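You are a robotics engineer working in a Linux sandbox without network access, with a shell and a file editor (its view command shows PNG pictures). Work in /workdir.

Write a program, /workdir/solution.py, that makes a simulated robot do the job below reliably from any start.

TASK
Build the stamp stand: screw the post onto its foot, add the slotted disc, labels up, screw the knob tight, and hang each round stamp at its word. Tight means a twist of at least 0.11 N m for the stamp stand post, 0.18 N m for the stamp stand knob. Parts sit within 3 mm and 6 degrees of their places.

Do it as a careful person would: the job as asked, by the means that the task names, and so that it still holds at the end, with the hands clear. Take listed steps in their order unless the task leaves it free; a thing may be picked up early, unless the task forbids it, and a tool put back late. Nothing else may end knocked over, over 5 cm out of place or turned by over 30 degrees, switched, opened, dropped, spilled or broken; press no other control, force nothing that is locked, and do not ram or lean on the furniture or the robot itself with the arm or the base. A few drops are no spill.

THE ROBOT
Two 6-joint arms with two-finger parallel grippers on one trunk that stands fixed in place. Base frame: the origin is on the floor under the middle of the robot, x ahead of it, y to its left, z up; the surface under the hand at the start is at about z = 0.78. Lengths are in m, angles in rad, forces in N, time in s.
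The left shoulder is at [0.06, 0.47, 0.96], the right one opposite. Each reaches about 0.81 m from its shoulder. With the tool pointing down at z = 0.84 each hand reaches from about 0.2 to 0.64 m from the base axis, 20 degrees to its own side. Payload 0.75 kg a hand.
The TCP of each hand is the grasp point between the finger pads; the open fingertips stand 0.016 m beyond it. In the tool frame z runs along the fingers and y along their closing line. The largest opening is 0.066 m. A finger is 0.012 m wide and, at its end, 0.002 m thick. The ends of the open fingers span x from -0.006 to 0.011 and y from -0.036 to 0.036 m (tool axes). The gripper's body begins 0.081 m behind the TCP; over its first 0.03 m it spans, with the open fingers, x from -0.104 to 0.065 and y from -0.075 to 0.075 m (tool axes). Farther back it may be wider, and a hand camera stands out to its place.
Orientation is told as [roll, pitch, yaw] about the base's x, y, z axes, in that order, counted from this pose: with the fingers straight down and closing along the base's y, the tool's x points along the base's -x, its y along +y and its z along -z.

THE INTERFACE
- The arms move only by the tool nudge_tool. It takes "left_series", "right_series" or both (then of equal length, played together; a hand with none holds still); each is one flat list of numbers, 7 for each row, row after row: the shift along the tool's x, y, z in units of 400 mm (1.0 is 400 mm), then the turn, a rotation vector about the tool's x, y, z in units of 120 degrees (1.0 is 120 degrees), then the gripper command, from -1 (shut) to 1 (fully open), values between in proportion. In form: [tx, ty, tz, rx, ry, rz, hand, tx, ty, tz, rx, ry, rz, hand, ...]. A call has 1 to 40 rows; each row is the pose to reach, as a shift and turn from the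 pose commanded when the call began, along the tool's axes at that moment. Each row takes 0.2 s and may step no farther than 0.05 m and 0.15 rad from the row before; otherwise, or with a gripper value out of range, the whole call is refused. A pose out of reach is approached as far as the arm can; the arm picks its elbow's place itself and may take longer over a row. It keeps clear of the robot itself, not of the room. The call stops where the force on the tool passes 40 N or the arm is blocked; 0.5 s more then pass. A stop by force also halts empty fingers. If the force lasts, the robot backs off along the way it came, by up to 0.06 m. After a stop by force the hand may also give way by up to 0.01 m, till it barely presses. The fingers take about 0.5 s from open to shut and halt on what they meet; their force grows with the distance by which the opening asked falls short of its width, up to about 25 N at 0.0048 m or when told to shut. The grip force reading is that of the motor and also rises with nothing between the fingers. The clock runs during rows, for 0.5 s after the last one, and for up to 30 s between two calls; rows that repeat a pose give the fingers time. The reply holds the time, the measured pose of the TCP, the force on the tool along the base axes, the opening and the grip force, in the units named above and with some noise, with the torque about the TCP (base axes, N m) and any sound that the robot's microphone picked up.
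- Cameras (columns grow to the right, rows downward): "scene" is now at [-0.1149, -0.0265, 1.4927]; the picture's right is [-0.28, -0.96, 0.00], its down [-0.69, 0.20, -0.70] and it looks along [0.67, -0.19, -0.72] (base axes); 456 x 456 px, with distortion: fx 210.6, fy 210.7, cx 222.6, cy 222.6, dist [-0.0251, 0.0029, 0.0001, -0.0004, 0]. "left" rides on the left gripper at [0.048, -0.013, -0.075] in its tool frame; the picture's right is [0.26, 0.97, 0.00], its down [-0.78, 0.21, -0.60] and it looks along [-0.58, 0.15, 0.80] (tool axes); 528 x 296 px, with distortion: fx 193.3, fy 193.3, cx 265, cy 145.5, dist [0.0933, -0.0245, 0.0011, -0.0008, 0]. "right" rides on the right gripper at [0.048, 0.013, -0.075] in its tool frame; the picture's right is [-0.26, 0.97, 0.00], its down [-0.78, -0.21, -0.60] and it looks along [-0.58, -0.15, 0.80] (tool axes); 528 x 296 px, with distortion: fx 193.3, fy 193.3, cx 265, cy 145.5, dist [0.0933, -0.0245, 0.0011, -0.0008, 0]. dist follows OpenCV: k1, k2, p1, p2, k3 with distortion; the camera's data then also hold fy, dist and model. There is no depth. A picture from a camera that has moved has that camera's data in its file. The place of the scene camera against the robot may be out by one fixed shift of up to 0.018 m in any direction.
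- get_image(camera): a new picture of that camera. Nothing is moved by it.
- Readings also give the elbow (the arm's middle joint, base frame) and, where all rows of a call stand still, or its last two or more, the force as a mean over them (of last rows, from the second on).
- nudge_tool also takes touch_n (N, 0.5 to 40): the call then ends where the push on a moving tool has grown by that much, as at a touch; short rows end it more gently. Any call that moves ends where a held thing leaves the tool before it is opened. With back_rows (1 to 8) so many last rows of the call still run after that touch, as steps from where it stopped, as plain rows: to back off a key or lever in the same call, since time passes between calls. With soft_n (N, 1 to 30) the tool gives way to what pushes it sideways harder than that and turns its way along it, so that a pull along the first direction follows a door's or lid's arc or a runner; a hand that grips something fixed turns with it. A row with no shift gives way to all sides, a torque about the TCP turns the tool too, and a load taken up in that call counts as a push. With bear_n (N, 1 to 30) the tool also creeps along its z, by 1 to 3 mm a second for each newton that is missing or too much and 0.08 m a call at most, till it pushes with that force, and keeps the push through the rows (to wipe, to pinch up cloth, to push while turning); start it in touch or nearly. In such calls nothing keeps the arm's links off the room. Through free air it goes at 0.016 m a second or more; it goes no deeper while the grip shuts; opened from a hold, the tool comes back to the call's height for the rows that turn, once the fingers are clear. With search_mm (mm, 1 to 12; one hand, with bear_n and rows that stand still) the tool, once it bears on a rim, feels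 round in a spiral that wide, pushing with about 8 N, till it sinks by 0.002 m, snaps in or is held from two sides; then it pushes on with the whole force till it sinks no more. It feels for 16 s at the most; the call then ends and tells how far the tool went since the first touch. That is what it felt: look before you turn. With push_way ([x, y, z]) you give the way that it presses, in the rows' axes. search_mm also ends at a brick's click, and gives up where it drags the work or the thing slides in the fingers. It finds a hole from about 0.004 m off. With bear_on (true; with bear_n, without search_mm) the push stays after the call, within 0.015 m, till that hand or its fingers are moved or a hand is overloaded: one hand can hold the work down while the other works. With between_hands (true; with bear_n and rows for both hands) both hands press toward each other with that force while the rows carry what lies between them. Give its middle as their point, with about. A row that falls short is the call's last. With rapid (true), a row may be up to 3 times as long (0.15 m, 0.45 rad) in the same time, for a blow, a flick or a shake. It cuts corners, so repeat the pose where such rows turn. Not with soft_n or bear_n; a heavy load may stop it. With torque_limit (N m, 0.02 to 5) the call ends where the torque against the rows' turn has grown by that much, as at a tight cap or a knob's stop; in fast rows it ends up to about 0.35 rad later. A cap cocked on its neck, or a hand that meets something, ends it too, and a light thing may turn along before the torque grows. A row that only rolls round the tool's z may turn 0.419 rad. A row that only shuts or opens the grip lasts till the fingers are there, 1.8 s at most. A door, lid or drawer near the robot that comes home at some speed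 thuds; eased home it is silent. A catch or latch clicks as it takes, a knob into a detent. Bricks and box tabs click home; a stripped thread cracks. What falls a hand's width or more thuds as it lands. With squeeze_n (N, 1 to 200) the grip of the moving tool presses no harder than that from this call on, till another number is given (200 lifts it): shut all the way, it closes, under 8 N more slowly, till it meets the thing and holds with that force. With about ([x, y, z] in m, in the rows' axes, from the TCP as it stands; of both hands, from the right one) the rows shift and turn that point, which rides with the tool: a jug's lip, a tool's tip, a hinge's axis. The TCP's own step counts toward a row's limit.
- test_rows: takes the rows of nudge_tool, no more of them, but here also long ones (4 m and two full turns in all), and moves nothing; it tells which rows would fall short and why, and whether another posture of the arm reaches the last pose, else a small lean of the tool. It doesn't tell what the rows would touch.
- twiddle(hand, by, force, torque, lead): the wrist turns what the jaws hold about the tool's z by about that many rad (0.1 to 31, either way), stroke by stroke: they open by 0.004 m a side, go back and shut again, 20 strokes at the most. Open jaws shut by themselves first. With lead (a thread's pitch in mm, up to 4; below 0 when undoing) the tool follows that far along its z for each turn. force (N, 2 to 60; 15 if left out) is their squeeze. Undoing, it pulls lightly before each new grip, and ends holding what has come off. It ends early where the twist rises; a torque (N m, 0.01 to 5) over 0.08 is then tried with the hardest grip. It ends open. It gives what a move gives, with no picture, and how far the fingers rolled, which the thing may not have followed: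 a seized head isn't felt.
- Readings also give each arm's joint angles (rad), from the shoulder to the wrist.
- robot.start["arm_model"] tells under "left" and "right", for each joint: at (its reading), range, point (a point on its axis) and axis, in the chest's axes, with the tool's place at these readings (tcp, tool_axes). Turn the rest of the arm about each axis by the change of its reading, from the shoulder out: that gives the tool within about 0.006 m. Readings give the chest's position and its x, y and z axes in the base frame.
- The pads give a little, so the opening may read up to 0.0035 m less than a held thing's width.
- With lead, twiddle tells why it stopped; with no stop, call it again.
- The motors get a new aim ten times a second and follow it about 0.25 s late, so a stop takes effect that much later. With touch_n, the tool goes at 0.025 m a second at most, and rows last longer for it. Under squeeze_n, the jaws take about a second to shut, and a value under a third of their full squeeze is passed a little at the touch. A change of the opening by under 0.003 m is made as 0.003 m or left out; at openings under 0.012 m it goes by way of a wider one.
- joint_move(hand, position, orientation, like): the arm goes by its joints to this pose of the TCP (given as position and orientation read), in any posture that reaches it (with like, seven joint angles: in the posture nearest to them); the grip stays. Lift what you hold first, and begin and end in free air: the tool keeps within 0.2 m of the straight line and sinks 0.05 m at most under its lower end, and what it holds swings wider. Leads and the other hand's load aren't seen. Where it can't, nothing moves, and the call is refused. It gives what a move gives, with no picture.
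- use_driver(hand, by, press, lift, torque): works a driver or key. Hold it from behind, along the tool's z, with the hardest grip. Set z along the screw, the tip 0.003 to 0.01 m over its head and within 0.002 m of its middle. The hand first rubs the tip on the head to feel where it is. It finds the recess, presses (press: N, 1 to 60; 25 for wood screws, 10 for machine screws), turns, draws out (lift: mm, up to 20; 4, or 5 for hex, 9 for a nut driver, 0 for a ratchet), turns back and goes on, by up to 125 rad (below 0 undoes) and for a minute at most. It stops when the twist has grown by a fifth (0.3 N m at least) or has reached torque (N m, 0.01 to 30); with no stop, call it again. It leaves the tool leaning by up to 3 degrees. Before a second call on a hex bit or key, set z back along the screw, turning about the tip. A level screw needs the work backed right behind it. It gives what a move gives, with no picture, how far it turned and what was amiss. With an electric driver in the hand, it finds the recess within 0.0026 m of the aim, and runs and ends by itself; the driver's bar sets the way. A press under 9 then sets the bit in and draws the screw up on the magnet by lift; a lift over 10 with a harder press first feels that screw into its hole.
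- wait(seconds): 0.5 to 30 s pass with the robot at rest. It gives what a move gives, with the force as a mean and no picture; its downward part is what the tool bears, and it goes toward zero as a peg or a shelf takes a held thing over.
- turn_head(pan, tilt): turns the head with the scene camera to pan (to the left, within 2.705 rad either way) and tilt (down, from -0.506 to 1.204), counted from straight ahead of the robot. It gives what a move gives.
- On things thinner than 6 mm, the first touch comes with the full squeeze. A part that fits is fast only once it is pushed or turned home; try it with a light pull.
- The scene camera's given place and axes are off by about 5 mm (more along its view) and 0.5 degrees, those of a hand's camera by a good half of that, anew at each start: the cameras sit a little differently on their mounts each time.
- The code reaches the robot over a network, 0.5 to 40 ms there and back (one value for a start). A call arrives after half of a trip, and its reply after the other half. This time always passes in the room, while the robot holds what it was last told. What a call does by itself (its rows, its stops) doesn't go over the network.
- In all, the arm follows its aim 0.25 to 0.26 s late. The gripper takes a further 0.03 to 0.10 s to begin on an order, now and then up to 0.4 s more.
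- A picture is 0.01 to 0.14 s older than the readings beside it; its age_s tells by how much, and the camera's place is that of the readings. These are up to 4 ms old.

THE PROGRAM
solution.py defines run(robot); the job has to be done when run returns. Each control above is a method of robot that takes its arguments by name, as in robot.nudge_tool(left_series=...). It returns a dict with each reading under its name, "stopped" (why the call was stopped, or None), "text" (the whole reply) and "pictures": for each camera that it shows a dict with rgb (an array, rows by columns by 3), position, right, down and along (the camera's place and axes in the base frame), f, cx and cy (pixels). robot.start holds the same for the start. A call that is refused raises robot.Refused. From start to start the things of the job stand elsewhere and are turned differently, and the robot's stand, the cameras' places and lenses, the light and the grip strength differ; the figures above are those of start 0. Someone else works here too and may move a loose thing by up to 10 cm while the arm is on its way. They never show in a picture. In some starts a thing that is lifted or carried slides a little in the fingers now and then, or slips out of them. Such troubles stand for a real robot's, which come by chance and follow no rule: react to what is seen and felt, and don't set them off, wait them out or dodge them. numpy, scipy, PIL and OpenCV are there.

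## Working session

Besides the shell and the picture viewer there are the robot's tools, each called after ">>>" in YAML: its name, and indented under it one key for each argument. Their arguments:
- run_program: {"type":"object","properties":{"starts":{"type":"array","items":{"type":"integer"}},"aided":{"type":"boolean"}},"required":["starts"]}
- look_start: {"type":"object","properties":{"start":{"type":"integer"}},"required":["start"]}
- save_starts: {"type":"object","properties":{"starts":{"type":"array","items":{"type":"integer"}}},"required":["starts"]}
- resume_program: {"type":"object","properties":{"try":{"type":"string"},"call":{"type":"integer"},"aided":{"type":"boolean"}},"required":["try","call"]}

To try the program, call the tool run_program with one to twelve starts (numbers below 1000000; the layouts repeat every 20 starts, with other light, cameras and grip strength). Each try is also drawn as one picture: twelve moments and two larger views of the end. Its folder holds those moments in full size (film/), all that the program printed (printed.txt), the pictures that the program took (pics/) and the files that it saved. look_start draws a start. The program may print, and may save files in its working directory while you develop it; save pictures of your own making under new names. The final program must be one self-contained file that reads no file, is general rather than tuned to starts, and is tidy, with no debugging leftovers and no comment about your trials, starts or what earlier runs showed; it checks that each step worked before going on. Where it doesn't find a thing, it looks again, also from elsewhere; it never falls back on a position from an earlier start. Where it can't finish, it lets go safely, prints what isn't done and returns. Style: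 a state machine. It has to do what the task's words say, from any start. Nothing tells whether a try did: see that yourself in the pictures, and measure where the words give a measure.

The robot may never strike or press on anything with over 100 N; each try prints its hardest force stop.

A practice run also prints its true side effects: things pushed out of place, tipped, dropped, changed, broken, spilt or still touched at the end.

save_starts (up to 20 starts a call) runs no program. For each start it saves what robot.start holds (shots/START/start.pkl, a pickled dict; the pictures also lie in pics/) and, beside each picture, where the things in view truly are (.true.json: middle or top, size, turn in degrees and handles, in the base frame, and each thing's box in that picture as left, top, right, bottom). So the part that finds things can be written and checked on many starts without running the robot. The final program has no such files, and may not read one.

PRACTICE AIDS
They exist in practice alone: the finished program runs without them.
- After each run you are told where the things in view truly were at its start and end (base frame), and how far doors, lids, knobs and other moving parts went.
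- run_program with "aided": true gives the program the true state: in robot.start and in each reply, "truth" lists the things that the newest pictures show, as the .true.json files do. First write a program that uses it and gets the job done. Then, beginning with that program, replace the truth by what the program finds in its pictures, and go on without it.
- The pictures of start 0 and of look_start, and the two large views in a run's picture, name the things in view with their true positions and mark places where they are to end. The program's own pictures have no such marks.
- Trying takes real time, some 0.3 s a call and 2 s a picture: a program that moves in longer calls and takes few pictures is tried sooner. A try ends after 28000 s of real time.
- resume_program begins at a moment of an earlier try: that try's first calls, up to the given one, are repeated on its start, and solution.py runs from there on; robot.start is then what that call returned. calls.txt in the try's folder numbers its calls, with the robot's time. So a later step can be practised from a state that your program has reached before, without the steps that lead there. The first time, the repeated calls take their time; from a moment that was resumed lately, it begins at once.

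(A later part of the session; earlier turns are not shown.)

View /workdir/v/a.png

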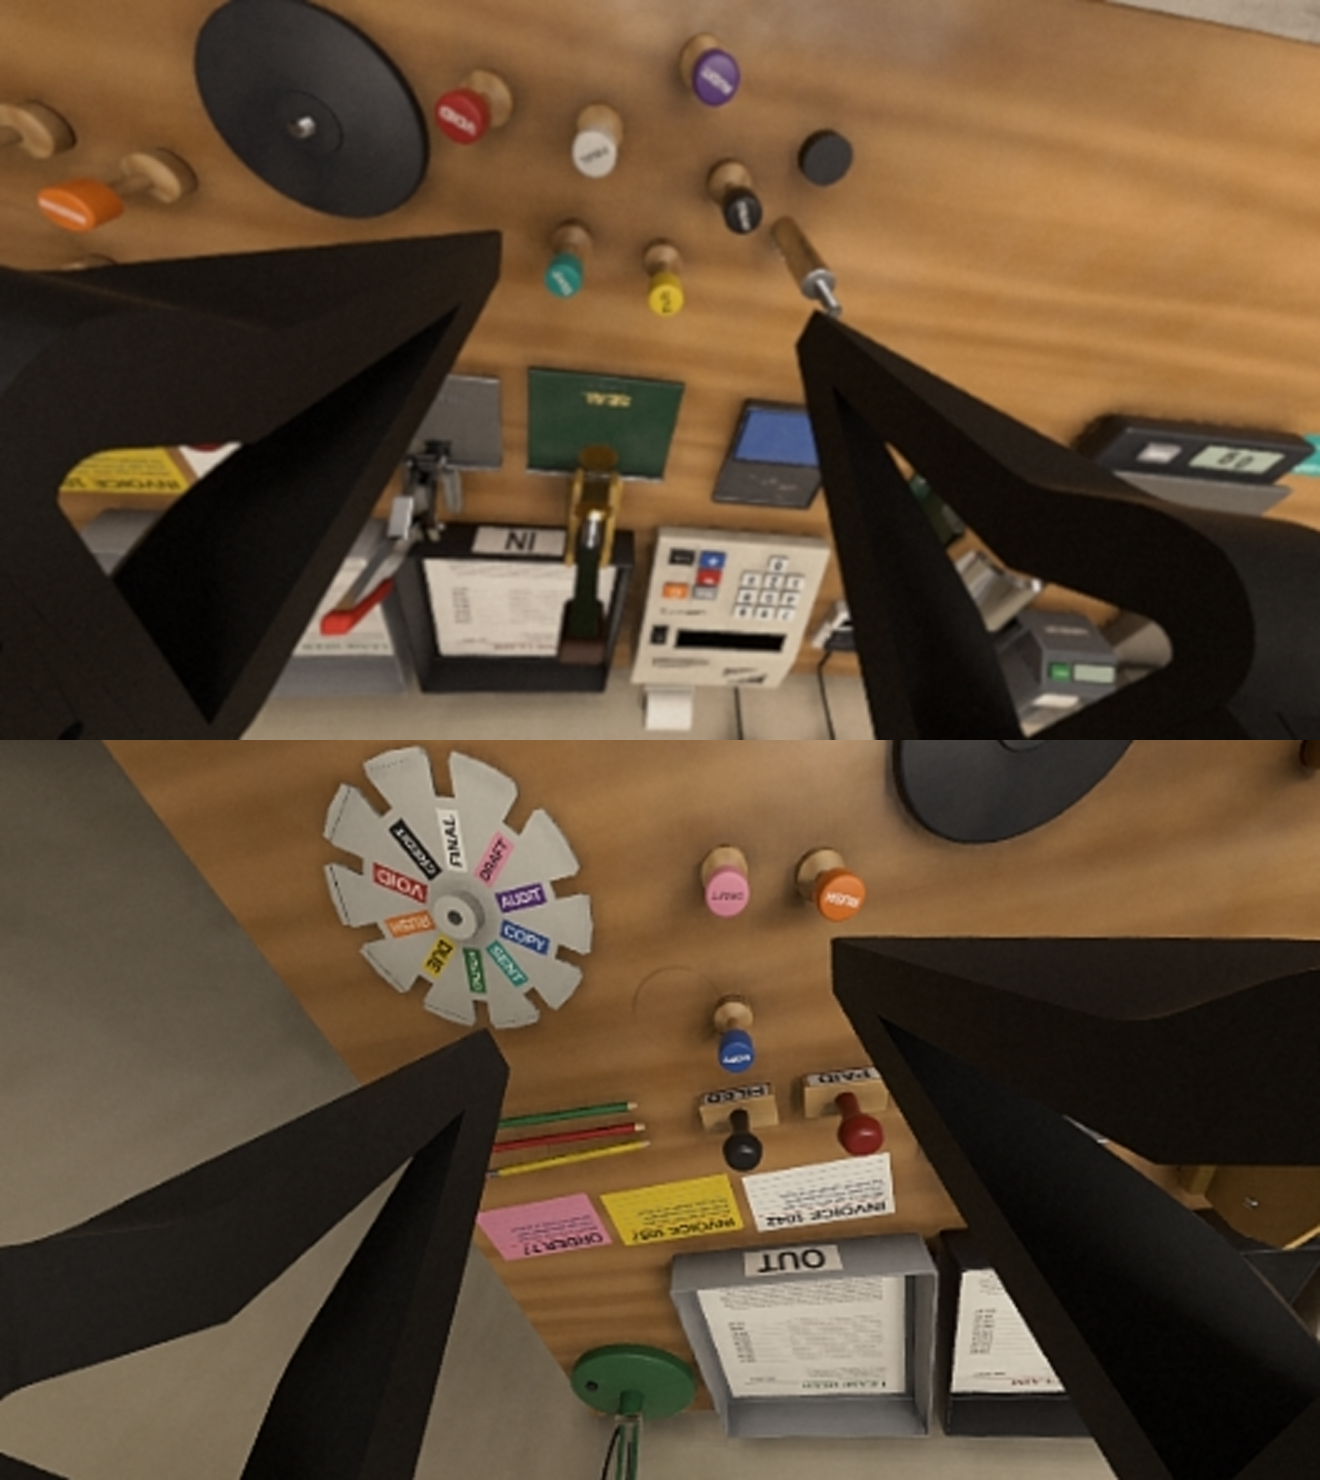

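View /workdir/v/b.png

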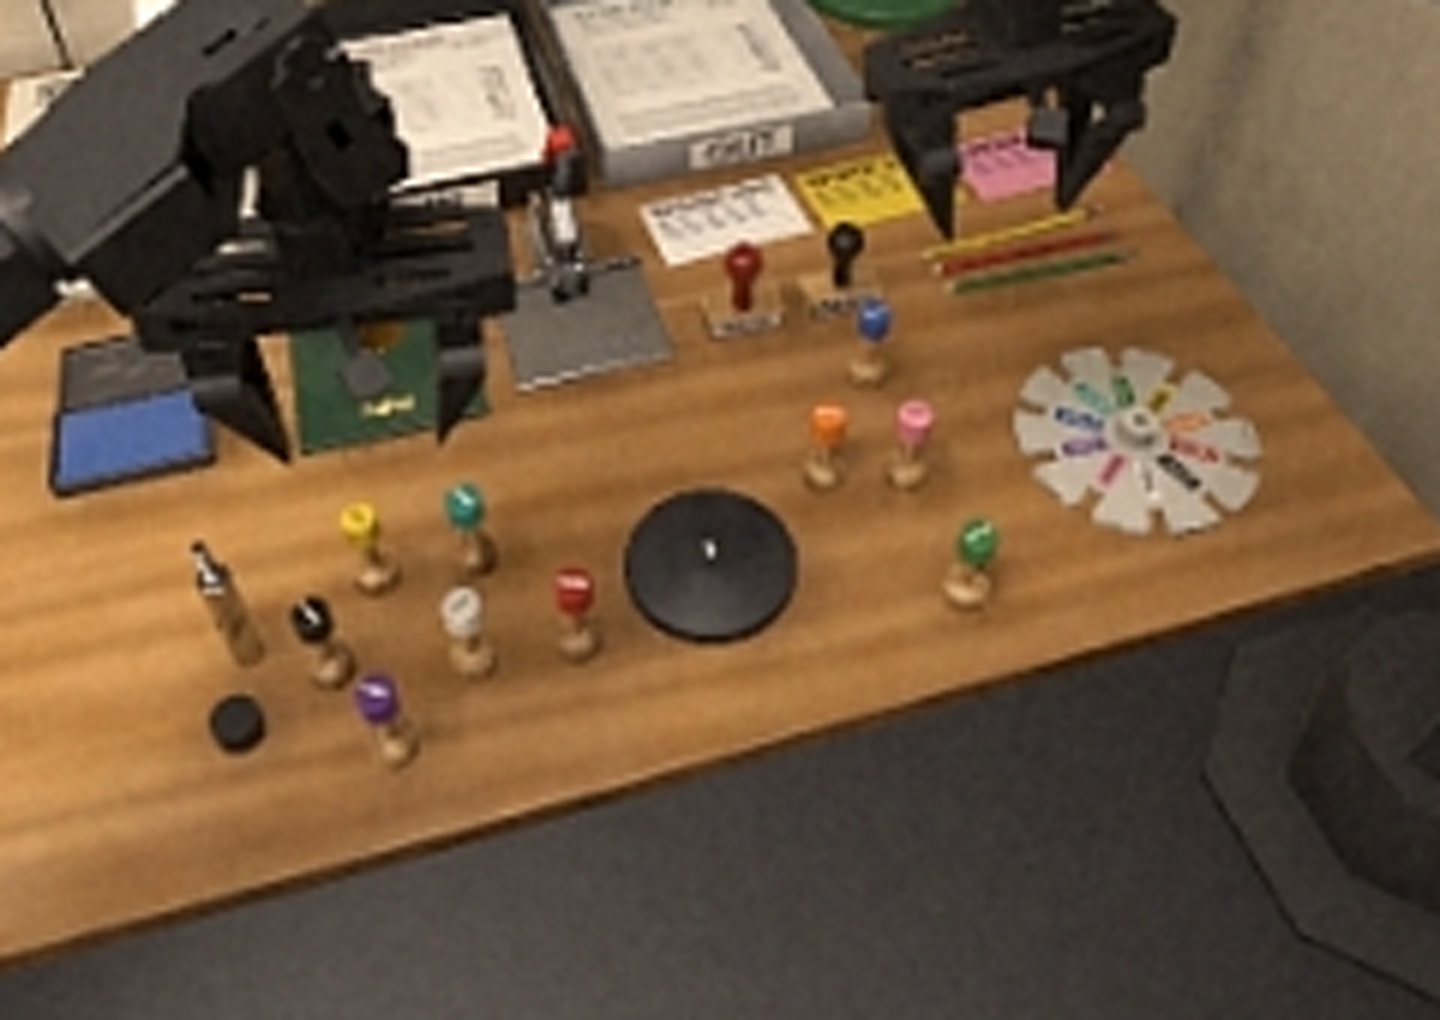

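```bash
cd /workdir; python3 -c "
import cv2,numpy as np,json
T=[]
for s in range(20):
    im=cv2.imread(f'shots/{s}/pics/000_scene.png')
    th=json.load(open(f'shots/{s}/pics/000_scene.true.json'))['things']
    b=np.array([t['box'] for t in th if 'stand' in t['name'] or 'disc' in t['name']])
    cx=(b[:,0].min()+b[:,2].max())//2; cy=(b[:,1].min()+b[:,3].max())//2
    c=im[cy-55:cy+55,cx-115:cx+115]
    c=cv2.resize(c,None,fx=3.5,fy=3.5,interpolation=cv2.INTER_CUBIC); cv2.putText(c,str(s),(10,30),0,1,(255,255,255),2); T.append(c)
for k in range(2):
  cv2.imwrite(f'v/m{k}.png',np.vstack([np.hstack(T[k*10+i*2:k*10+i*2+2]) for i in range(5)]))
T=[]
for s in range(20):
    T.append(cv2.imread(f'shots/{s}/pics/000_right.png'))
cv2.imwrite(f'v/r.png',np.vstack([np.hstack(T[i*4:i*4+4]) for i in range(5)]))
"
```

```text
(no output)
```

View /workdir/v/m0.png

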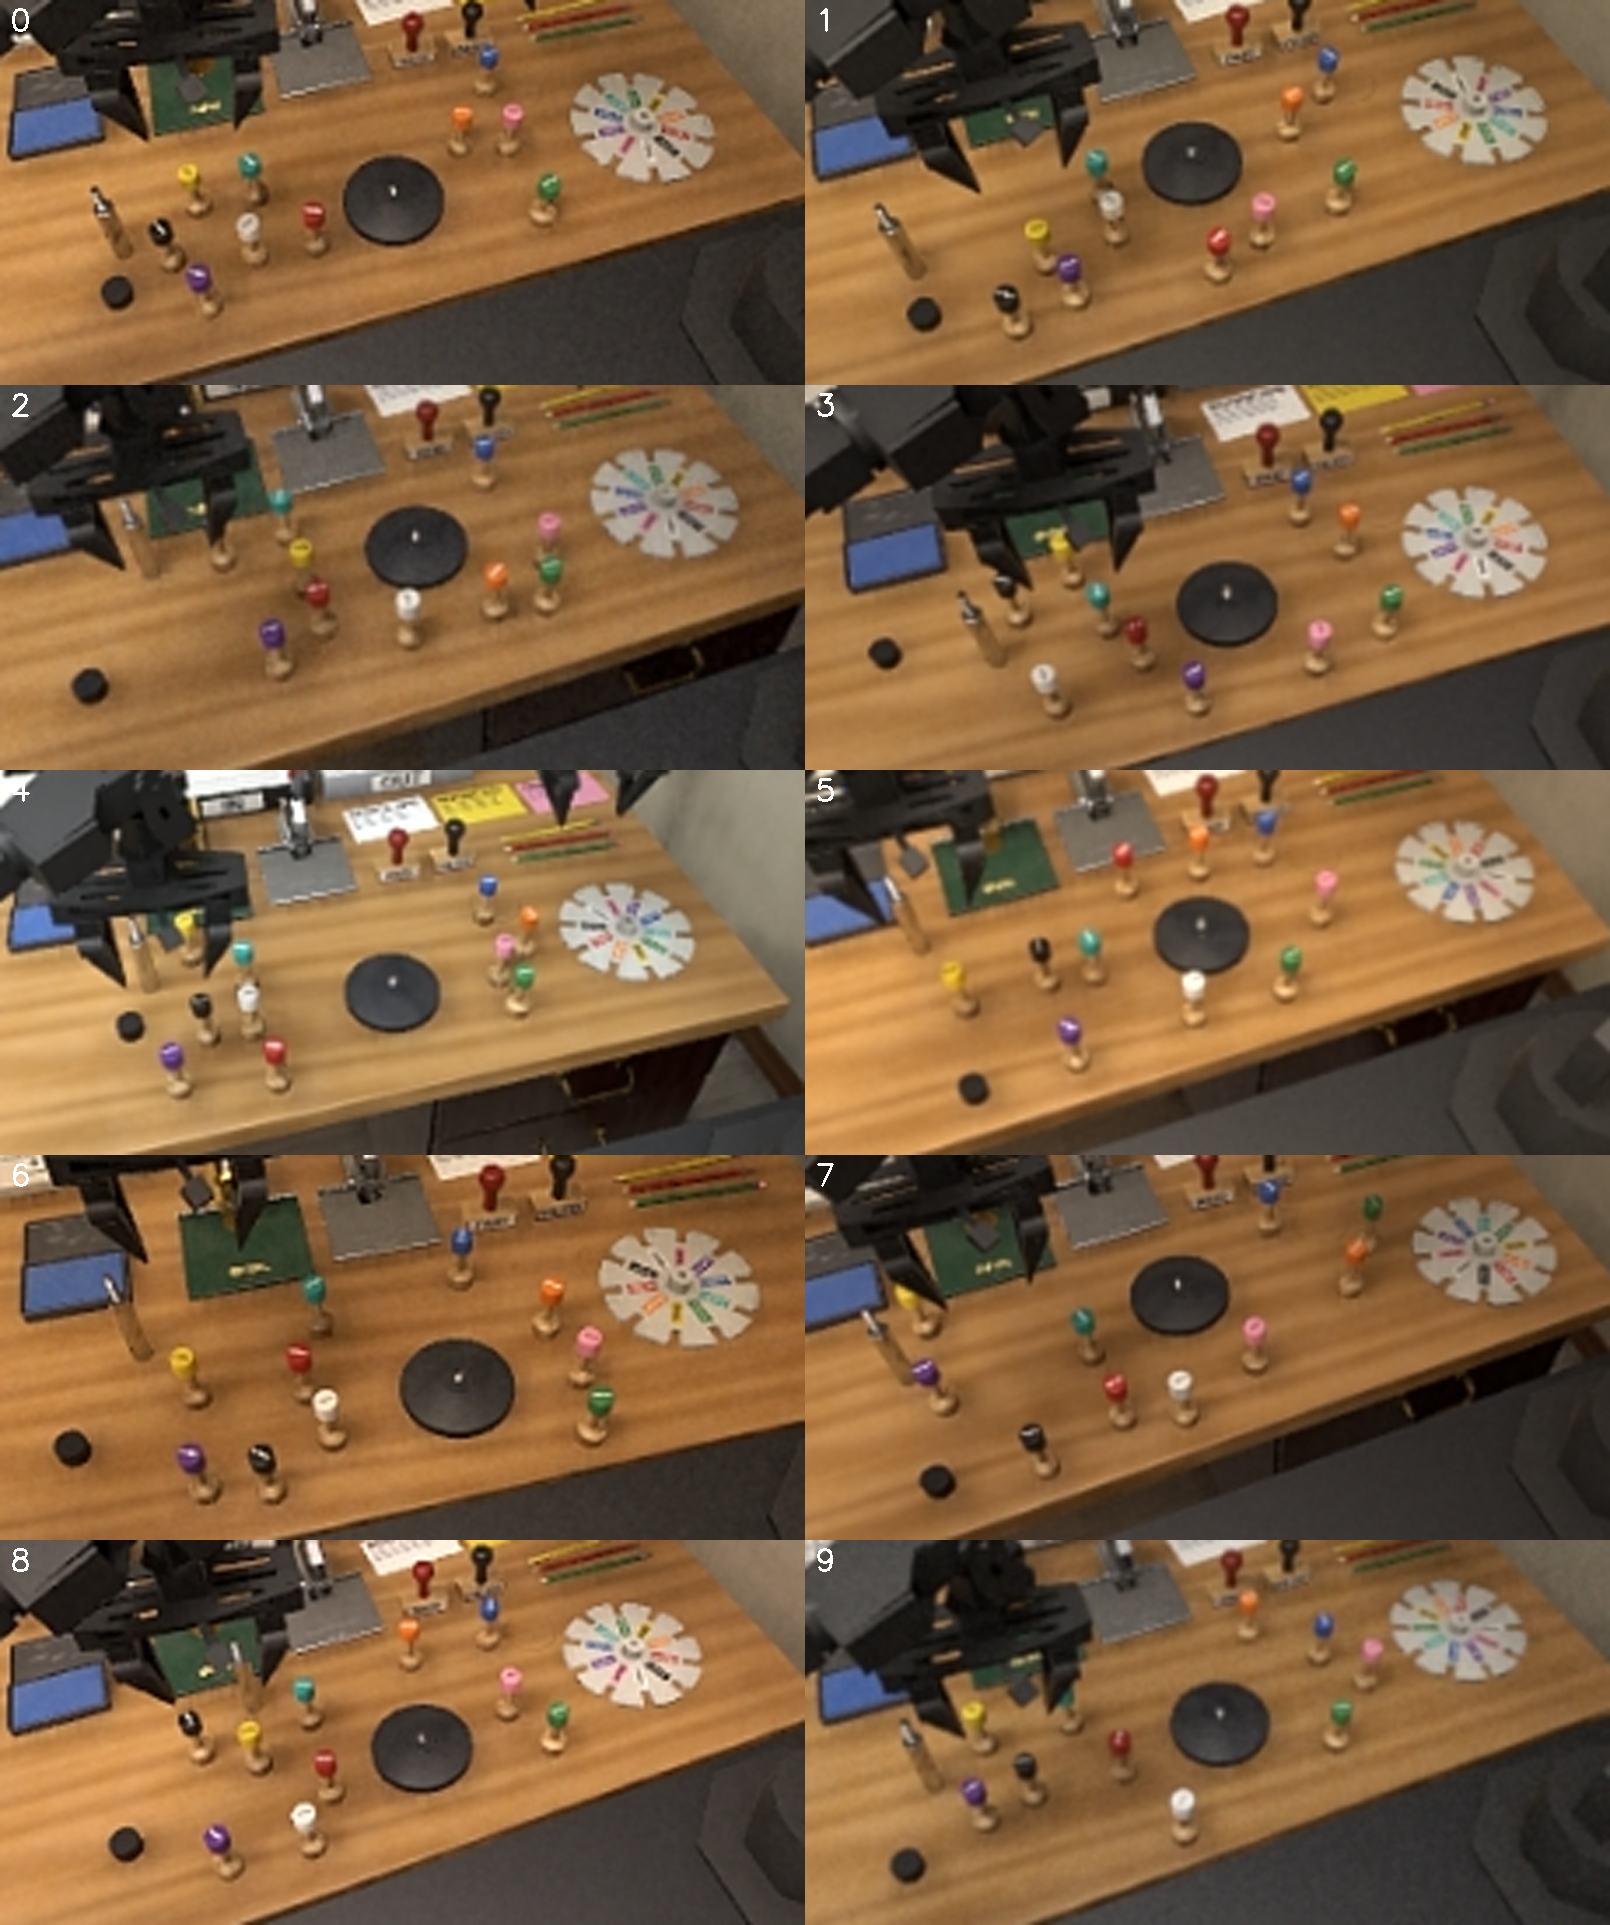

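View /workdir/v/r.png

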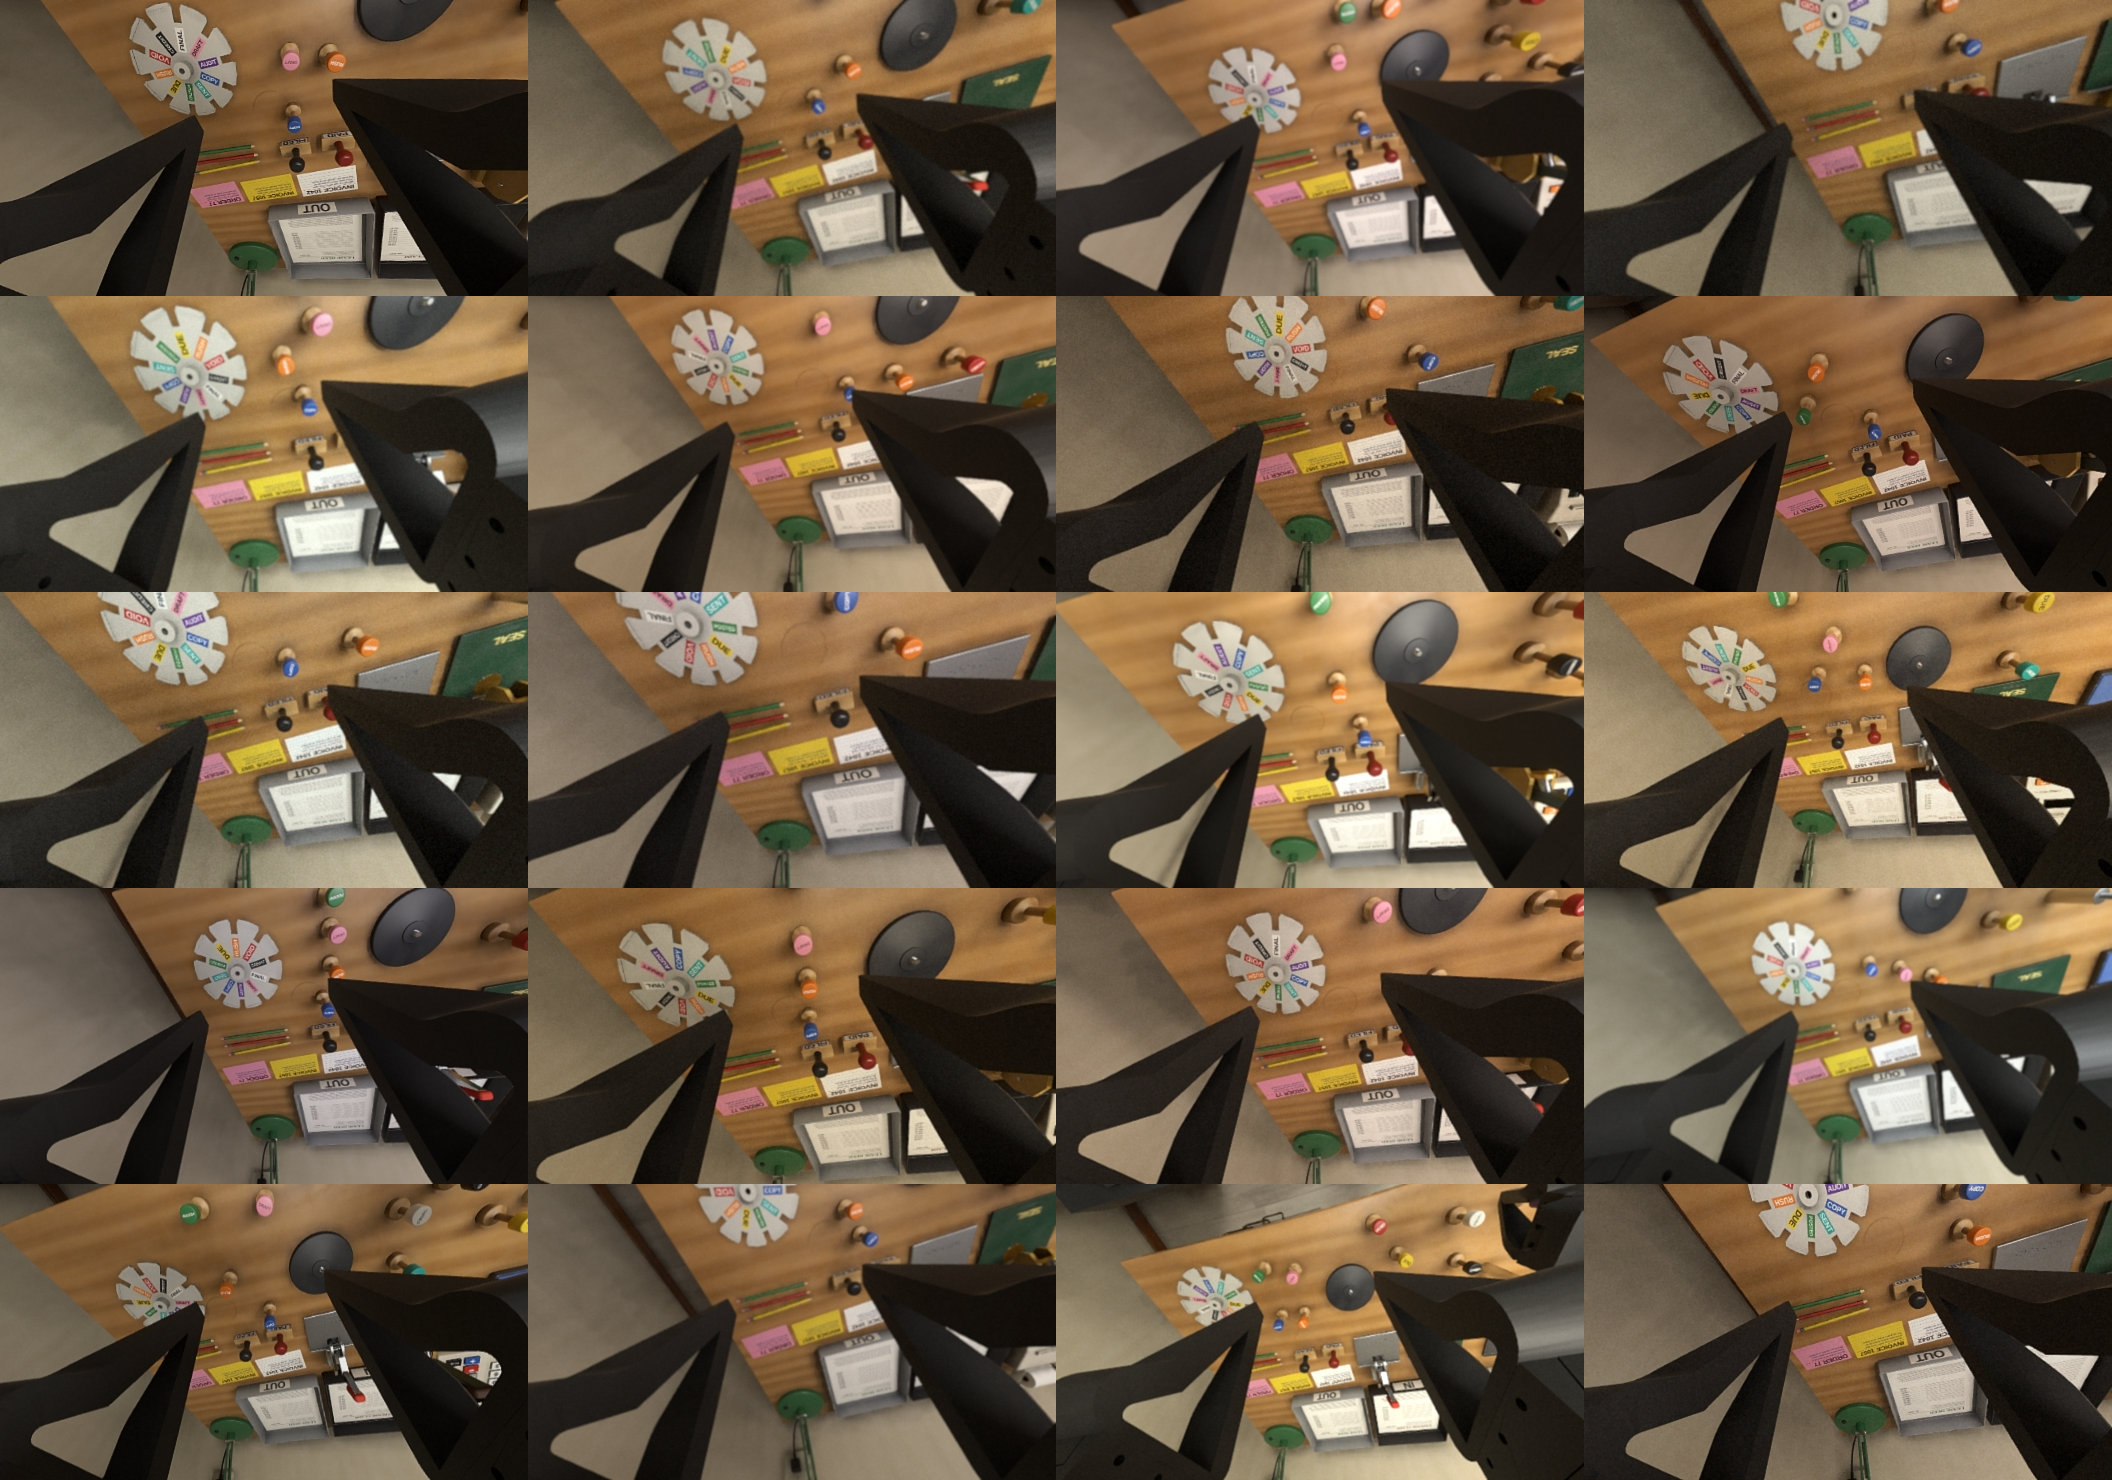

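```bash
cd /workdir; cat > solution.py <<'E'
import numpy as np, time, os, sys, pickle
from scipy.spatial.transform import Rotation as Rot
R0=np.diag([-1.,1,-1])
def run(robot):
    print(os.getcwd(), os.listdir('.'), sys.version, [a for a in dir(robot) if not a.startswith('_')])
    print(robot.start.keys())
    print(robot.start.get('truth'))
    t=time.time()
    r=robot.nudge_tool(right_series=[0,0,0.05,0,0,0,1, 0,0,0.1,0,0,0,1])
    print(time.time()-t, r.keys(), r['pictures'].keys()); print(r['text']); t=time.time()
    r=robot.wait(seconds=1)
    print(time.time()-t, r['text']); t=time.time()
    r=robot.get_image(camera='right')
    print(time.time()-t, r.keys(), r['text']); t=time.time()
    r=robot.nudge_tool(right_series=[0,0,0.0,0,0,0,-1]*3)
    print(time.time()-t, r['text']); t=time.time()
    r=robot.get_image(camera='right')
    r=robot.test_rows(right_series=[-0.5,0,0,0,0,0,1,-1,0,0,0,0,0,1,-1.5,0,0,0,0,0,1])
    print(time.time()-t, r); t=time.time()
    r=robot.joint_move(hand='right',position=[0.35,-0.4,1.0],orientation=[0,0,1.0])
    print(time.time()-t, r['text']); t=time.time()
    r=robot.turn_head(pan=-0.4,tilt=0.9)
    print(time.time()-t, r['text'], r['pictures'].keys()); t=time.time()
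    r=robot.twiddle(hand='right',by=3,force=10,torque=0.1,lead=1.25)
    print(time.time()-t, r['text']); t=time.time()
    r=robot.get_image(camera='scene')
    import multiprocessing; print(multiprocessing.cpu_count())
    try: print(os.listdir('/workdir'))
    except Exception as e: print(e)
E
```

```text
(no output)
```

>>> run_program:
  starts: [0]
  aided: true

```text
start 0: the program ran to its end; ended at 9 s after 10 calls; force stops 0; side effects: none; picture: runs/003_start0/film.png
truly, at the start (base frame, m): stamp stand foot middle [0.334, -0.17, 0.797], turned 91.0 degrees; slotted disc middle [0.351, -0.49, 0.79], turned -37.0 degrees; void stamp middle [0.305, -0.077, 0.814], turned -112.0 degrees; rush stamp middle [0.382, -0.266, 0.814], turned -115.0 degrees; due stamp middle [0.387, 0.038, 0.814], turned -161.0 degrees; posted stamp middle [0.268, -0.319, 0.814], turned -77.0 degrees; sent stamp middle [0.383, -0.026, 0.814], turned -148.0 degrees; copy stamp middle [0.46, -0.331, 0.814], turned -96.0 degrees; audit stamp middle [0.268, 0.042, 0.814], turned -114.0 degrees; draft stamp middle [0.366, -0.321, 0.814], turned -105.0 degrees; final stamp middle [0.309, -0.013, 0.814], turned -56.0 degrees; credit stamp middle [0.328, 0.072, 0.814], turned 27.0 degrees; stamp stand post middle [0.356, 0.121, 0.838], turned -62.0 degrees; stamp stand knob middle [0.305, 0.129, 0.789], turned -114.0 degrees; rubber stamp middle [0.54, -0.34, 0.817], turned -90.0 degrees; rubber stamp middle [0.54, -0.26, 0.817], turned -94.0 degrees
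truly, at the end (base frame, m): stamp stand foot middle [0.334, -0.17, 0.797], turned 91.0 degrees; slotted disc middle [0.351, -0.49, 0.79], turned -37.0 degrees; void stamp middle [0.305, -0.077, 0.814], turned -112.0 degrees; rush stamp middle [0.382, -0.266, 0.814], turned -115.0 degrees; due stamp middle [0.387, 0.038, 0.814], turned -161.0 degrees; posted stamp middle [0.268, -0.319, 0.814], turned -77.0 degrees; sent stamp middle [0.383, -0.026, 0.814], turned -148.0 degrees; copy stamp middle [0.46, -0.331, 0.814], turned -96.0 degrees; audit stamp middle [0.268, 0.042, 0.814], turned -114.0 degrees; draft stamp middle [0.366, -0.321, 0.814], turned -105.0 degrees; final stamp middle [0.309, -0.013, 0.814], turned -56.0 degrees; credit stamp middle [0.328, 0.072, 0.814], turned 27.0 degrees; stamp stand post middle [0.356, 0.121, 0.838], turned -62.0 degrees; stamp stand knob middle [0.305, 0.129, 0.789], turned -114.0 degrees; rubber stamp middle [0.54, -0.34, 0.817], turned -90.0 degrees; blunt pencil middle [0.522, -0.503, 0.784], turned -92.0 degrees
55]}], 'pictures': {}}
4.112412452697754 time_s: 5.7
left_position: [0.29, 0.0077, 1.0373]
left_orientation: [0.014, 0.007, -0.002]
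left_ft_force: [-0.3, 1.6, -1.4]
left_moment: [-0.04, -0.03, -0.02]
left_opening: 0.066
left_finger_force: 0.0
left_joint angles: [1.108, 0.648, 0.0, 0.675, 0.0, 1.834, 1.107]
left_elbow: [0.162, 0.265, 1.1632]
right_position: [0.3502, -0.399, 0.9926]
right_orientation: [0.019, 0.021, 0.995]
right_ft_force: [7.4, 3.4, 2.6]
right_moment: [0.01, 0.26, -0.07]
right_opening: 0.0
right_finger_force: 18.6
right_joint angles: [0.241, -0.152, 0.0, 1.969, 0.0, 1.353, -0.756]
right_elbow: [0.0731, -0.467, 1.266]
chest position: [-0.0, 0.0001, 0.96]
chest axes: [[1.0, 0.0, 0.0], [0.0, 1.0, 0.0], [0.0, 0.0, 1.0]]
head pan, tilt: [-0.281, 0.798]
3.3048336505889893 time_s: 6.8
left_position: [0.29, 0.0078, 1.0373]
left_orientation: [0.014, 0.007, -0.002]
left_ft_force: [-1.5, 1.9, -1.9]
left_moment: [-0.07, -0.05, 0.0]
left_opening: 0.066
left_finger_force: 0.0
left_joint angles: [1.108, 0.648, 0.0, 0.675, 0.0, 1.834, 1.107]
left_elbow: [0.162, 0.265, 1.1632]
right_position: [0.35, -0.3992, 0.9924]
right_orientation: [0.019, 0.021, 0.995]
right_ft_force: [6.9, 2.4, 2.4]
right_moment: [-0.02, 0.23, -0.01]
right_opening: 0.0
right_finger_force: 18.9
right_joint angles: [0.241, -0.152, 0.0, 1.97, 0.0, 1.353, -0.756]
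right_elbow: [0.0731, -0.467, 1.266]
chest position: [-0.0, 0.0001, 0.96]
chest axes: [[1.0, 0.0, 0.0], [0.0, 1.0, 0.0], [0.0, 0.0, 1.0]]
head pan, tilt: [-0.4, 0.901] dict_keys([])
4.850939750671387 time_s: 8.8
left_position: [0.2901, 0.0078, 1.0373]
left_orientation: [0.014, 0.007, -0.002]
left_ft_force: [-0.3, 1.0, -0.9]
left_mean force: [-0.78, 1.22, -0.76]
left_moment: [-0.1, 0.02, -0.02]
left_opening: 0.066
left_finger_force: 0.0
left_joint angles: [1.108, 0.648, 0.0, 0.675, 0.0, 1.834, 1.107]
left_elbow: [0.162, 0.265, 1.1632]
right_position: [0.3497, -0.3994, 0.9923]
right_orientation: [0.019, 0.021, 0.995]
right_ft_force: [6.8, 2.9, 2.1]
right_mean force: [6.74, 2.24, 1.66]
right_moment: [0.0, 0.19, -0.04]
right_opening: 0.0
right_finger_force: 18.2
right_joint angles: [0.239, -0.154, 0.0, 1.972, 0.0, 1.353, -0.756]
right_elbow: [0.0731, -0.467, 1.266]
chest position: [-0.0, 0.0001, 0.96]
chest axes: [[1.0, 0.0, 0.0], [0.0, 1.0, 0.0], [0.0, 0.0, 1.0]]
head pan, tilt: [-0.4, 0.901]
fingers rolled: 0.0
strokes: 0
stopped: the jaws are shut, and hold nothing
2
['shots', 'solution.py', 'v', 'tab.py', 'pics', 'start0', 'runs']
```

```bash
cd /workdir; ls -R runs/003_start0; cat runs/003_start0/calls.txt; grep -v "^left_\|^chest\|^head" runs/003_start0/printed.txt | cut -c1-900 | head -90
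```

```text
runs/003_start0:
calls.txt
film
film.png
pics
printed.txt
solution.py

runs/003_start0/film:
00_0s.png
01_0s.png
02_6s.png
03_6s.png
04_6s.png
05_6s.png
06_9s.png
07_9s.png
08_9s.png
09_9s.png
10_9s.png
11_9s.png

runs/003_start0/pics:
000_left.json
000_left.png
000_right.json
000_right.png
000_scene.json
000_scene.png
003_right.json
003_right.png
005_right.json
005_right.png
011_scene.json
011_scene.png
1 0.9 s nudge_tool
2 2.5 s wait
3 2.5 s get_image
4 4.0 s nudge_tool
5 4.1 s get_image
6 4.1 s test_rows
7 5.7 s joint_move
8 6.8 s turn_head
9 8.8 s twiddle
10 8.9 s get_image
/workdir/runs/003_start0 ['.link', 'solution.py', 'printed.txt', 'pics'] 3.13.15 (main, Aug  5 2026, 12:25:43) [GCC 15.3.0] ['Refused', 'start']
dict_keys(['stopped', 'text', 'time_s', 'left_position', 'left_orientation', 'left_ft_force', 'left_moment', 'left_opening', 'left_finger_force', 'left_joint angles', 'left_elbow', 'right_position', 'right_orientation', 'right_ft_force', 'right_moment', 'right_opening', 'right_finger_force', 'right_joint angles', 'right_elbow', 'chest position', 'chest axes', 'head pan, tilt', 'truth', 'pictures', 'arm_model'])
[{'name': 'stamp stand foot', 'centre': [0.334, -0.17, 0.797], 'size': [0.112, 0.112, 0.034], 'yaw': 91.0, 'tilt': 0, 'foot_top_z': [0.78, 0.814]}, {'name': 'slotted disc', 'centre': [0.351, -0.49, 0.79], 'size': [0.168, 0.167, 0.02], 'yaw': -37.0, 'tilt': 0, 'foot_top_z': [0.78, 0.8]}, {'name': 'void stamp', 'centre': [0.305, -0.077, 0.814], 'size': [0.028, 0.028, 0.069], 'yaw': -112.0, 'tilt': 0, 'foot_top_z': [0.78, 0.849]}, {'name': 'rush stamp', 'centre': [0.382, -0.266, 0.814], 'size': [0.028, 0.028, 0.069], 'yaw': -115.0, 'tilt': 0, 'foot_top_z': [0.78, 0.849]}, {'name': 'due stamp', 'centre': [0.387, 0.038, 0.814], 'size': [0.028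, 0.028, 0.069], 'yaw': -161.0, 'tilt': 0, 'foot_top_z': [0.78, 0.849]}, {'name': 'posted stamp', 'centre': [0.268, -0.319, 0.814], 'size': [0.028, 0.028, 0.069], 'yaw': -77.0, 'tilt': 0, 'foot_top_z': [0.78, 0.849]}, {'name': 'sent stamp', 'centre': [0.3
2.2094266414642334 dict_keys(['stopped', 'text', 'time_s', 'left_position', 'left_orientation', 'left_ft_force', 'left_moment', 'left_opening', 'left_finger_force', 'left_joint angles', 'left_elbow', 'right_position', 'right_orientation', 'right_ft_force', 'right_moment', 'right_opening', 'right_finger_force', 'right_joint angles', 'right_elbow', "right joints allow a turn about the tool's z of", 'chest position', 'chest axes', 'head pan, tilt', 'truth', 'pictures']) dict_keys([])
time_s: 0.9
right_position: [0.3445, -0.33, 1.0096]
right_orientation: [0.002, -0.002, 0.002]
right_ft_force: [0.5, 0.2, 3.6]
right_moment: [-0.09, 0.2, -0.01]
right_opening: 0.066
right_finger_force: 0.1
right_joint angles: [0.457, -0.124, 0.0, 1.881, 0.0, 1.382, 0.456]
right_elbow: [0.0801, -0.4602, 1.2649]
right joints allow a turn about the tool's z of: [2.618, -3.491]
3.277696132659912 time_s: 2.5
right_position: [0.3445, -0.3301, 1.0085]
right_orientation: [0.002, -0.002, 0.002]
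right_ft_force: [1.5, -0.5, 2.9]
right_mean force: [1.01, 0.52, 4.12]
right_moment: [-0.17, 0.26, 0.05]
right_opening: 0.066
right_finger_force: 0.0
right_joint angles: [0.457, -0.124, 0.0, 1.885, 0.0, 1.379, 0.456]
right_elbow: [0.0801, -0.4602, 1.2649]
1.0270664691925049 dict_keys(['stopped', 'text', 'taken', 'truth', 'pictures']) taken
3.3963756561279297 time_s: 4.0
right_position: [0.345, -0.3303, 1.0067]
right_orientation: [-0.002, 0.0, 0.002]
right_ft_force: [1.8, 2.1, 2.6]
right_mean force: [1.05, 0.9, 2.9]
right_moment: [-0.15, 0.18, 0.0]
right_opening: 0.0
right_finger_force: 18.1
right_joint angles: [0.456, -0.12, 0.0, 1.887, 0.0, 1.377, 0.456]
right_elbow: [0.081, -0.4601, 1.2648]
right joints allow a turn about the tool's z of: [2.618, -3.491]
1.1718385219573975 {'stopped': None, 'text': 'right hand would fall short: row 2, 3 (row 2: the arm is stretched; short by 0.15 m and 0.0 rad; no clear posture reaches the last pose from here)', 'right hand would fall short': 'row 2, 3 (row 2: the arm is stretched; short by 0.15 m and 0.0 rad; no clear posture reaches the last pose from here)', 'truth': [{'name': 'stamp stand foot', 'centre': [0.334, -0.17, 0.797], 'size': [0.112, 0.112, 0.034], 'yaw': 91.0, 'tilt': 0, 'foot_top_z': [0.78, 0.814]}, {'name': 'slotted disc', 'centre': [0.351, -0.49, 0.79], 'size': [0.168, 0.167, 0.02], 'yaw': -37.0, 'tilt': 0, 'foot_top_z': [0.78, 0.8]}, {'name': 'void stamp', 'centre': [0.305, -0.077, 0.814], 'size': [0.028, 0.028, 0.069], 'yaw': -112.0, 'tilt': 0, 'foot_top_z': [0.78, 0.849]}, {'name': 'rush stamp', 'centre': [0.382, -0.266, 0.814], 'size': [0.028, 0.028, 0.069], 'yaw': -115.0, 'tilt': 0
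4.112412452697754 time_s: 5.7
right_position: [0.3502, -0.399, 0.9926]
right_orientation: [0.019, 0.021, 0.995]
right_ft_force: [7.4, 3.4, 2.6]
right_moment: [0.01, 0.26, -0.07]
right_opening: 0.0
right_finger_force: 18.6
right_joint angles: [0.241, -0.152, 0.0, 1.969, 0.0, 1.353, -0.756]
right_elbow: [0.0731, -0.467, 1.266]
3.3048336505889893 time_s: 6.8
right_position: [0.35, -0.3992, 0.9924]
right_orientation: [0.019, 0.021, 0.995]
right_ft_force: [6.9, 2.4, 2.4]
right_moment: [-0.02, 0.23, -0.01]
right_opening: 0.0
right_finger_force: 18.9
right_joint angles: [0.241, -0.152, 0.0, 1.97, 0.0, 1.353, -0.756]
right_elbow: [0.0731, -0.467, 1.266]
4.850939750671387 time_s: 8.8
right_position: [0.3497, -0.3994, 0.9923]
right_orientation: [0.019, 0.021, 0.995]
right_ft_force: [6.8, 2.9, 2.1]
right_mean force: [6.74, 2.24, 1.66]
right_moment: [0.0, 0.19, -0.04]
right_opening: 0.0
right_finger_force: 18.2
right_joint angles: [0.239, -0.154, 0.0, 1.972, 0.0, 1.353, -0.756]
right_elbow: [0.0731, -0.467, 1.266]
fingers rolled: 0.0
strokes: 0
stopped: the jaws are shut, and hold nothing
2
['shots', 'solution.py', 'v', 'tab.py', 'pics', 'start0', 'runs']
```

View /workdir/runs/003_start0/film.png

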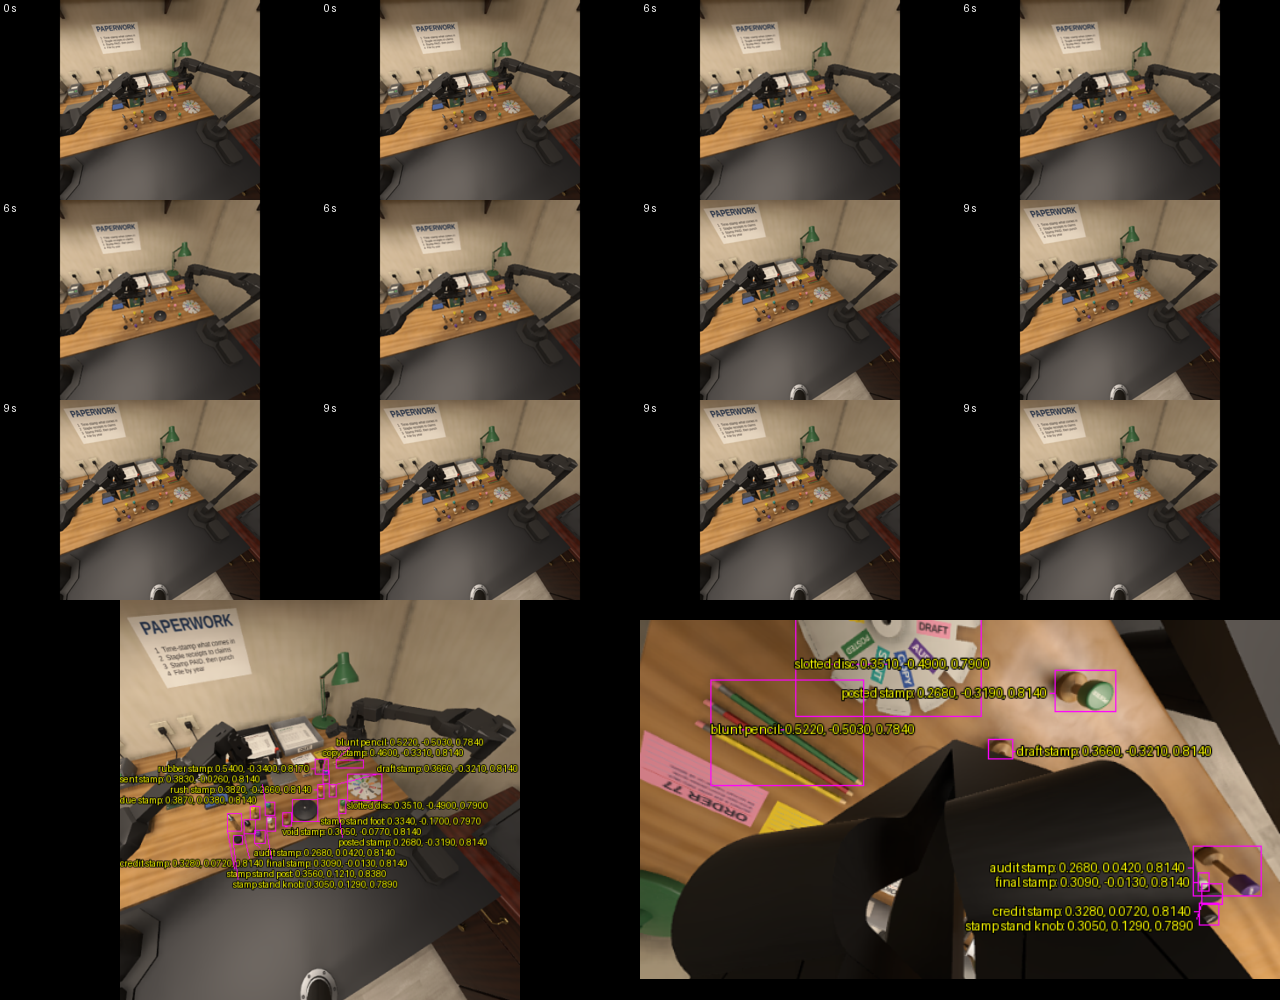

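```bash
cd /workdir; mkdir -p dev; cat > dev/kin.py <<'E'
import numpy as np, pickle, time
from scipy.spatial.transform import Rotation as Rot
R0=np.diag([-1.,1,-1])
J=[0,1,3,4,5,6]
def rv(v): return Rot.from_rotvec(v).as_matrix()
def logr(R): return Rot.from_matrix(R).as_rotvec()
def T(R,p):
    M=np.eye(4); M[:3,:3]=R; M[:3,3]=p; return M
def rpy2R(o): return Rot.from_euler('xyz',o).as_matrix()@R0
def R2rpy(R): return Rot.from_matrix(R@R0).as_euler('xyz')
def inv(M): return T(M[:3,:3].T,-M[:3,:3].T@M[:3,3])
def pose(p,yaw=0,lean=0):
    return T(rv([0,0,yaw])@rv([0,-lean,0])@R0,np.array(p,float))
def ortho(R):
    u,_,v=np.linalg.svd(R); return u@v
class Kin:
    def __init__(s,start,hand):
        m=start['arm_model'][hand]; c=np.array(start['chest position'])
        c=np.array([0,0,.96])
        s.at=np.array(m['at'])[J]; s.pt=np.array(m['point'])[J]+c; s.ax=np.array(m['axis'])[J]
        s.ax/=np.linalg.norm(s.ax,axis=1)[:,None]
        s.rng=np.array(m['range'])[J]
        s.M=T(ortho(np.array(m['tool_axes']).T),np.array(m['tcp'])+c)
    def chain(s,q):
        A=np.eye(4); ax=[];pt=[]
        for i in range(6):
            ax.append(A[:3,:3]@s.ax[i]); pt.append(A[:3,:3]@s.pt[i]+A[:3,3])
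            R=rv(s.ax[i]*(q[i]-s.at[i])); A=A@T(R,s.pt[i]-R@s.pt[i])
        return A@s.M,np.array(ax),np.array(pt)
    def fk(s,q): return s.chain(q)[0]
    def jac(s,q):
        M,ax,pt=s.chain(q)
        return M,np.vstack([np.cross(ax,M[:3,3]-pt).T,ax.T])
    def ik(s,G,q):
        q=np.array(q,float)
        for _ in range(50):
            M,Jm=s.jac(q)
            e=np.r_[G[:3,3]-M[:3,3],logr(G[:3,:3]@M[:3,:3].T)]
            if np.abs(e).max()<1e-6: break
            d=np.linalg.solve(Jm.T@Jm+1e-6*np.eye(6),Jm.T@e)
            q+=d*min(1,0.3/np.abs(d).max())
        return q
def meas(r,h): return T(rpy2R(r[h+'_orientation']),r[h+'_position'])
def joints(r,h): return np.array(r[h+'_joint angles'])[J]
class Rig:
    def __init__(s,robot):
        s.robot=robot; s.r=robot.start; s.log=[('start',{},robot.start,None)]
        s.kin={h:Kin(robot.start,h) for h in('left','right')}
        s.cmd={h:meas(s.r,h) for h in s.kin}; s.grip={h:1. for h in s.kin}
    def call(s,name,**k):
        r=getattr(s.robot,name)(**k)
        if 'left_position' in r: s.r=r
        s.log.append((name,k,r,{h:s.cmd[h].copy() for h in s.cmd}))
        if r.get('stopped'): print('STOP',name,r['stopped'])
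        return r
    def save(s): pickle.dump(s.log,open('log.pkl','wb'))
    def rows(s,h,goals,step=0.04,astep=0.14,grip=None,hold=0):
        C=s.cmd[h]; prev=C; out=[]
        g=s.grip[h] if grip is None else grip
        for G in goals:
            d=G[:3,3]-prev[:3,3]; w=logr(prev[:3,:3].T@G[:3,:3])
            n=max(1,int(np.ceil(max(np.linalg.norm(d)/step,np.linalg.norm(w)/astep))))
            for i in range(1,n+1):
                P=inv(C)@T(prev[:3,:3]@rv(w*i/n),prev[:3,3]+d*i/n)
                out.append(np.r_[P[:3,3]/0.4,logr(P[:3,:3])/np.radians(120),g])
            prev=G
        out+= [out[-1]]*hold
        s.cmd[h]=prev.copy(); s.grip[h]=g
        return [float(x) for r in out for x in r]
    def go(s,h,*goals,step=0.04,astep=0.14,grip=None,hold=0,**k):
        return s.call('nudge_tool',**{h+'_series':s.rows(h,goals,step,astep,grip,hold)},**k)
    def jm(s,h,G):
        s.cmd[h]=G.copy()
        return s.call('joint_move',hand=h,position=[float(x) for x in G[:3,3]],orientation=[float(x) for x in R2rpy(G[:3,:3])])
    def pic(s,c): return s.call('get_image',camera=c)['pictures'][c]
E
cat > solution.py <<'E'
import sys; sys.path.insert(0,'/workdir/dev')
from kin import *
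def run(robot):
    g=Rig(robot)
    try:
        h='right'
        g.jm(h,pose([0.36,-0.42,1.0],0.2))
        g.pic(h)
        for i in range(3): g.call('wait',seconds=1)
        k=g.kin[h]
        q=k.ik(g.cmd[h],joints(g.r,h))
        # joint-space staircases
        for j in range(6):
            for d in [0.01,0.01,0.02,0.04,-0.01,-0.01,-0.02,-0.04]:
                q[j]+=d
                g.go(h,k.fk(q))
                if d in(0.04,-0.04): g.pic(h)
        for p,yaw,lean in [([0.36,-0.49,0.93],0,0),([0.36,-0.49,0.93],1.0,0),([0.36,-0.49,0.93],-1.2,0),([0.36,-0.49,0.93],-2.2,0),([0.36,-0.49,0.9],-0.5,0.5),([0.36,-0.49,0.86],0,0.3),([0.36,-0.49,0.83],0,0.),
                           ([0.36,-0.4,0.95],0,0.),([0.35,-0.3,0.93],0.5,0.5),([0.35,-0.17,0.93],0.8,0.),([0.35,-0.17,0.93],0.8,0.5),([0.35,-0.1,0.95],0.8,0.5),([0.33,-0.1,0.95],0,0.),([0.3,-0.15,0.95],-1,0.)]:
            g.go(h,pose(p,yaw,lean),hold=2); g.pic(h)
        g.pic('scene')
    finally: g.save()
E
```

```text
(no output)
```

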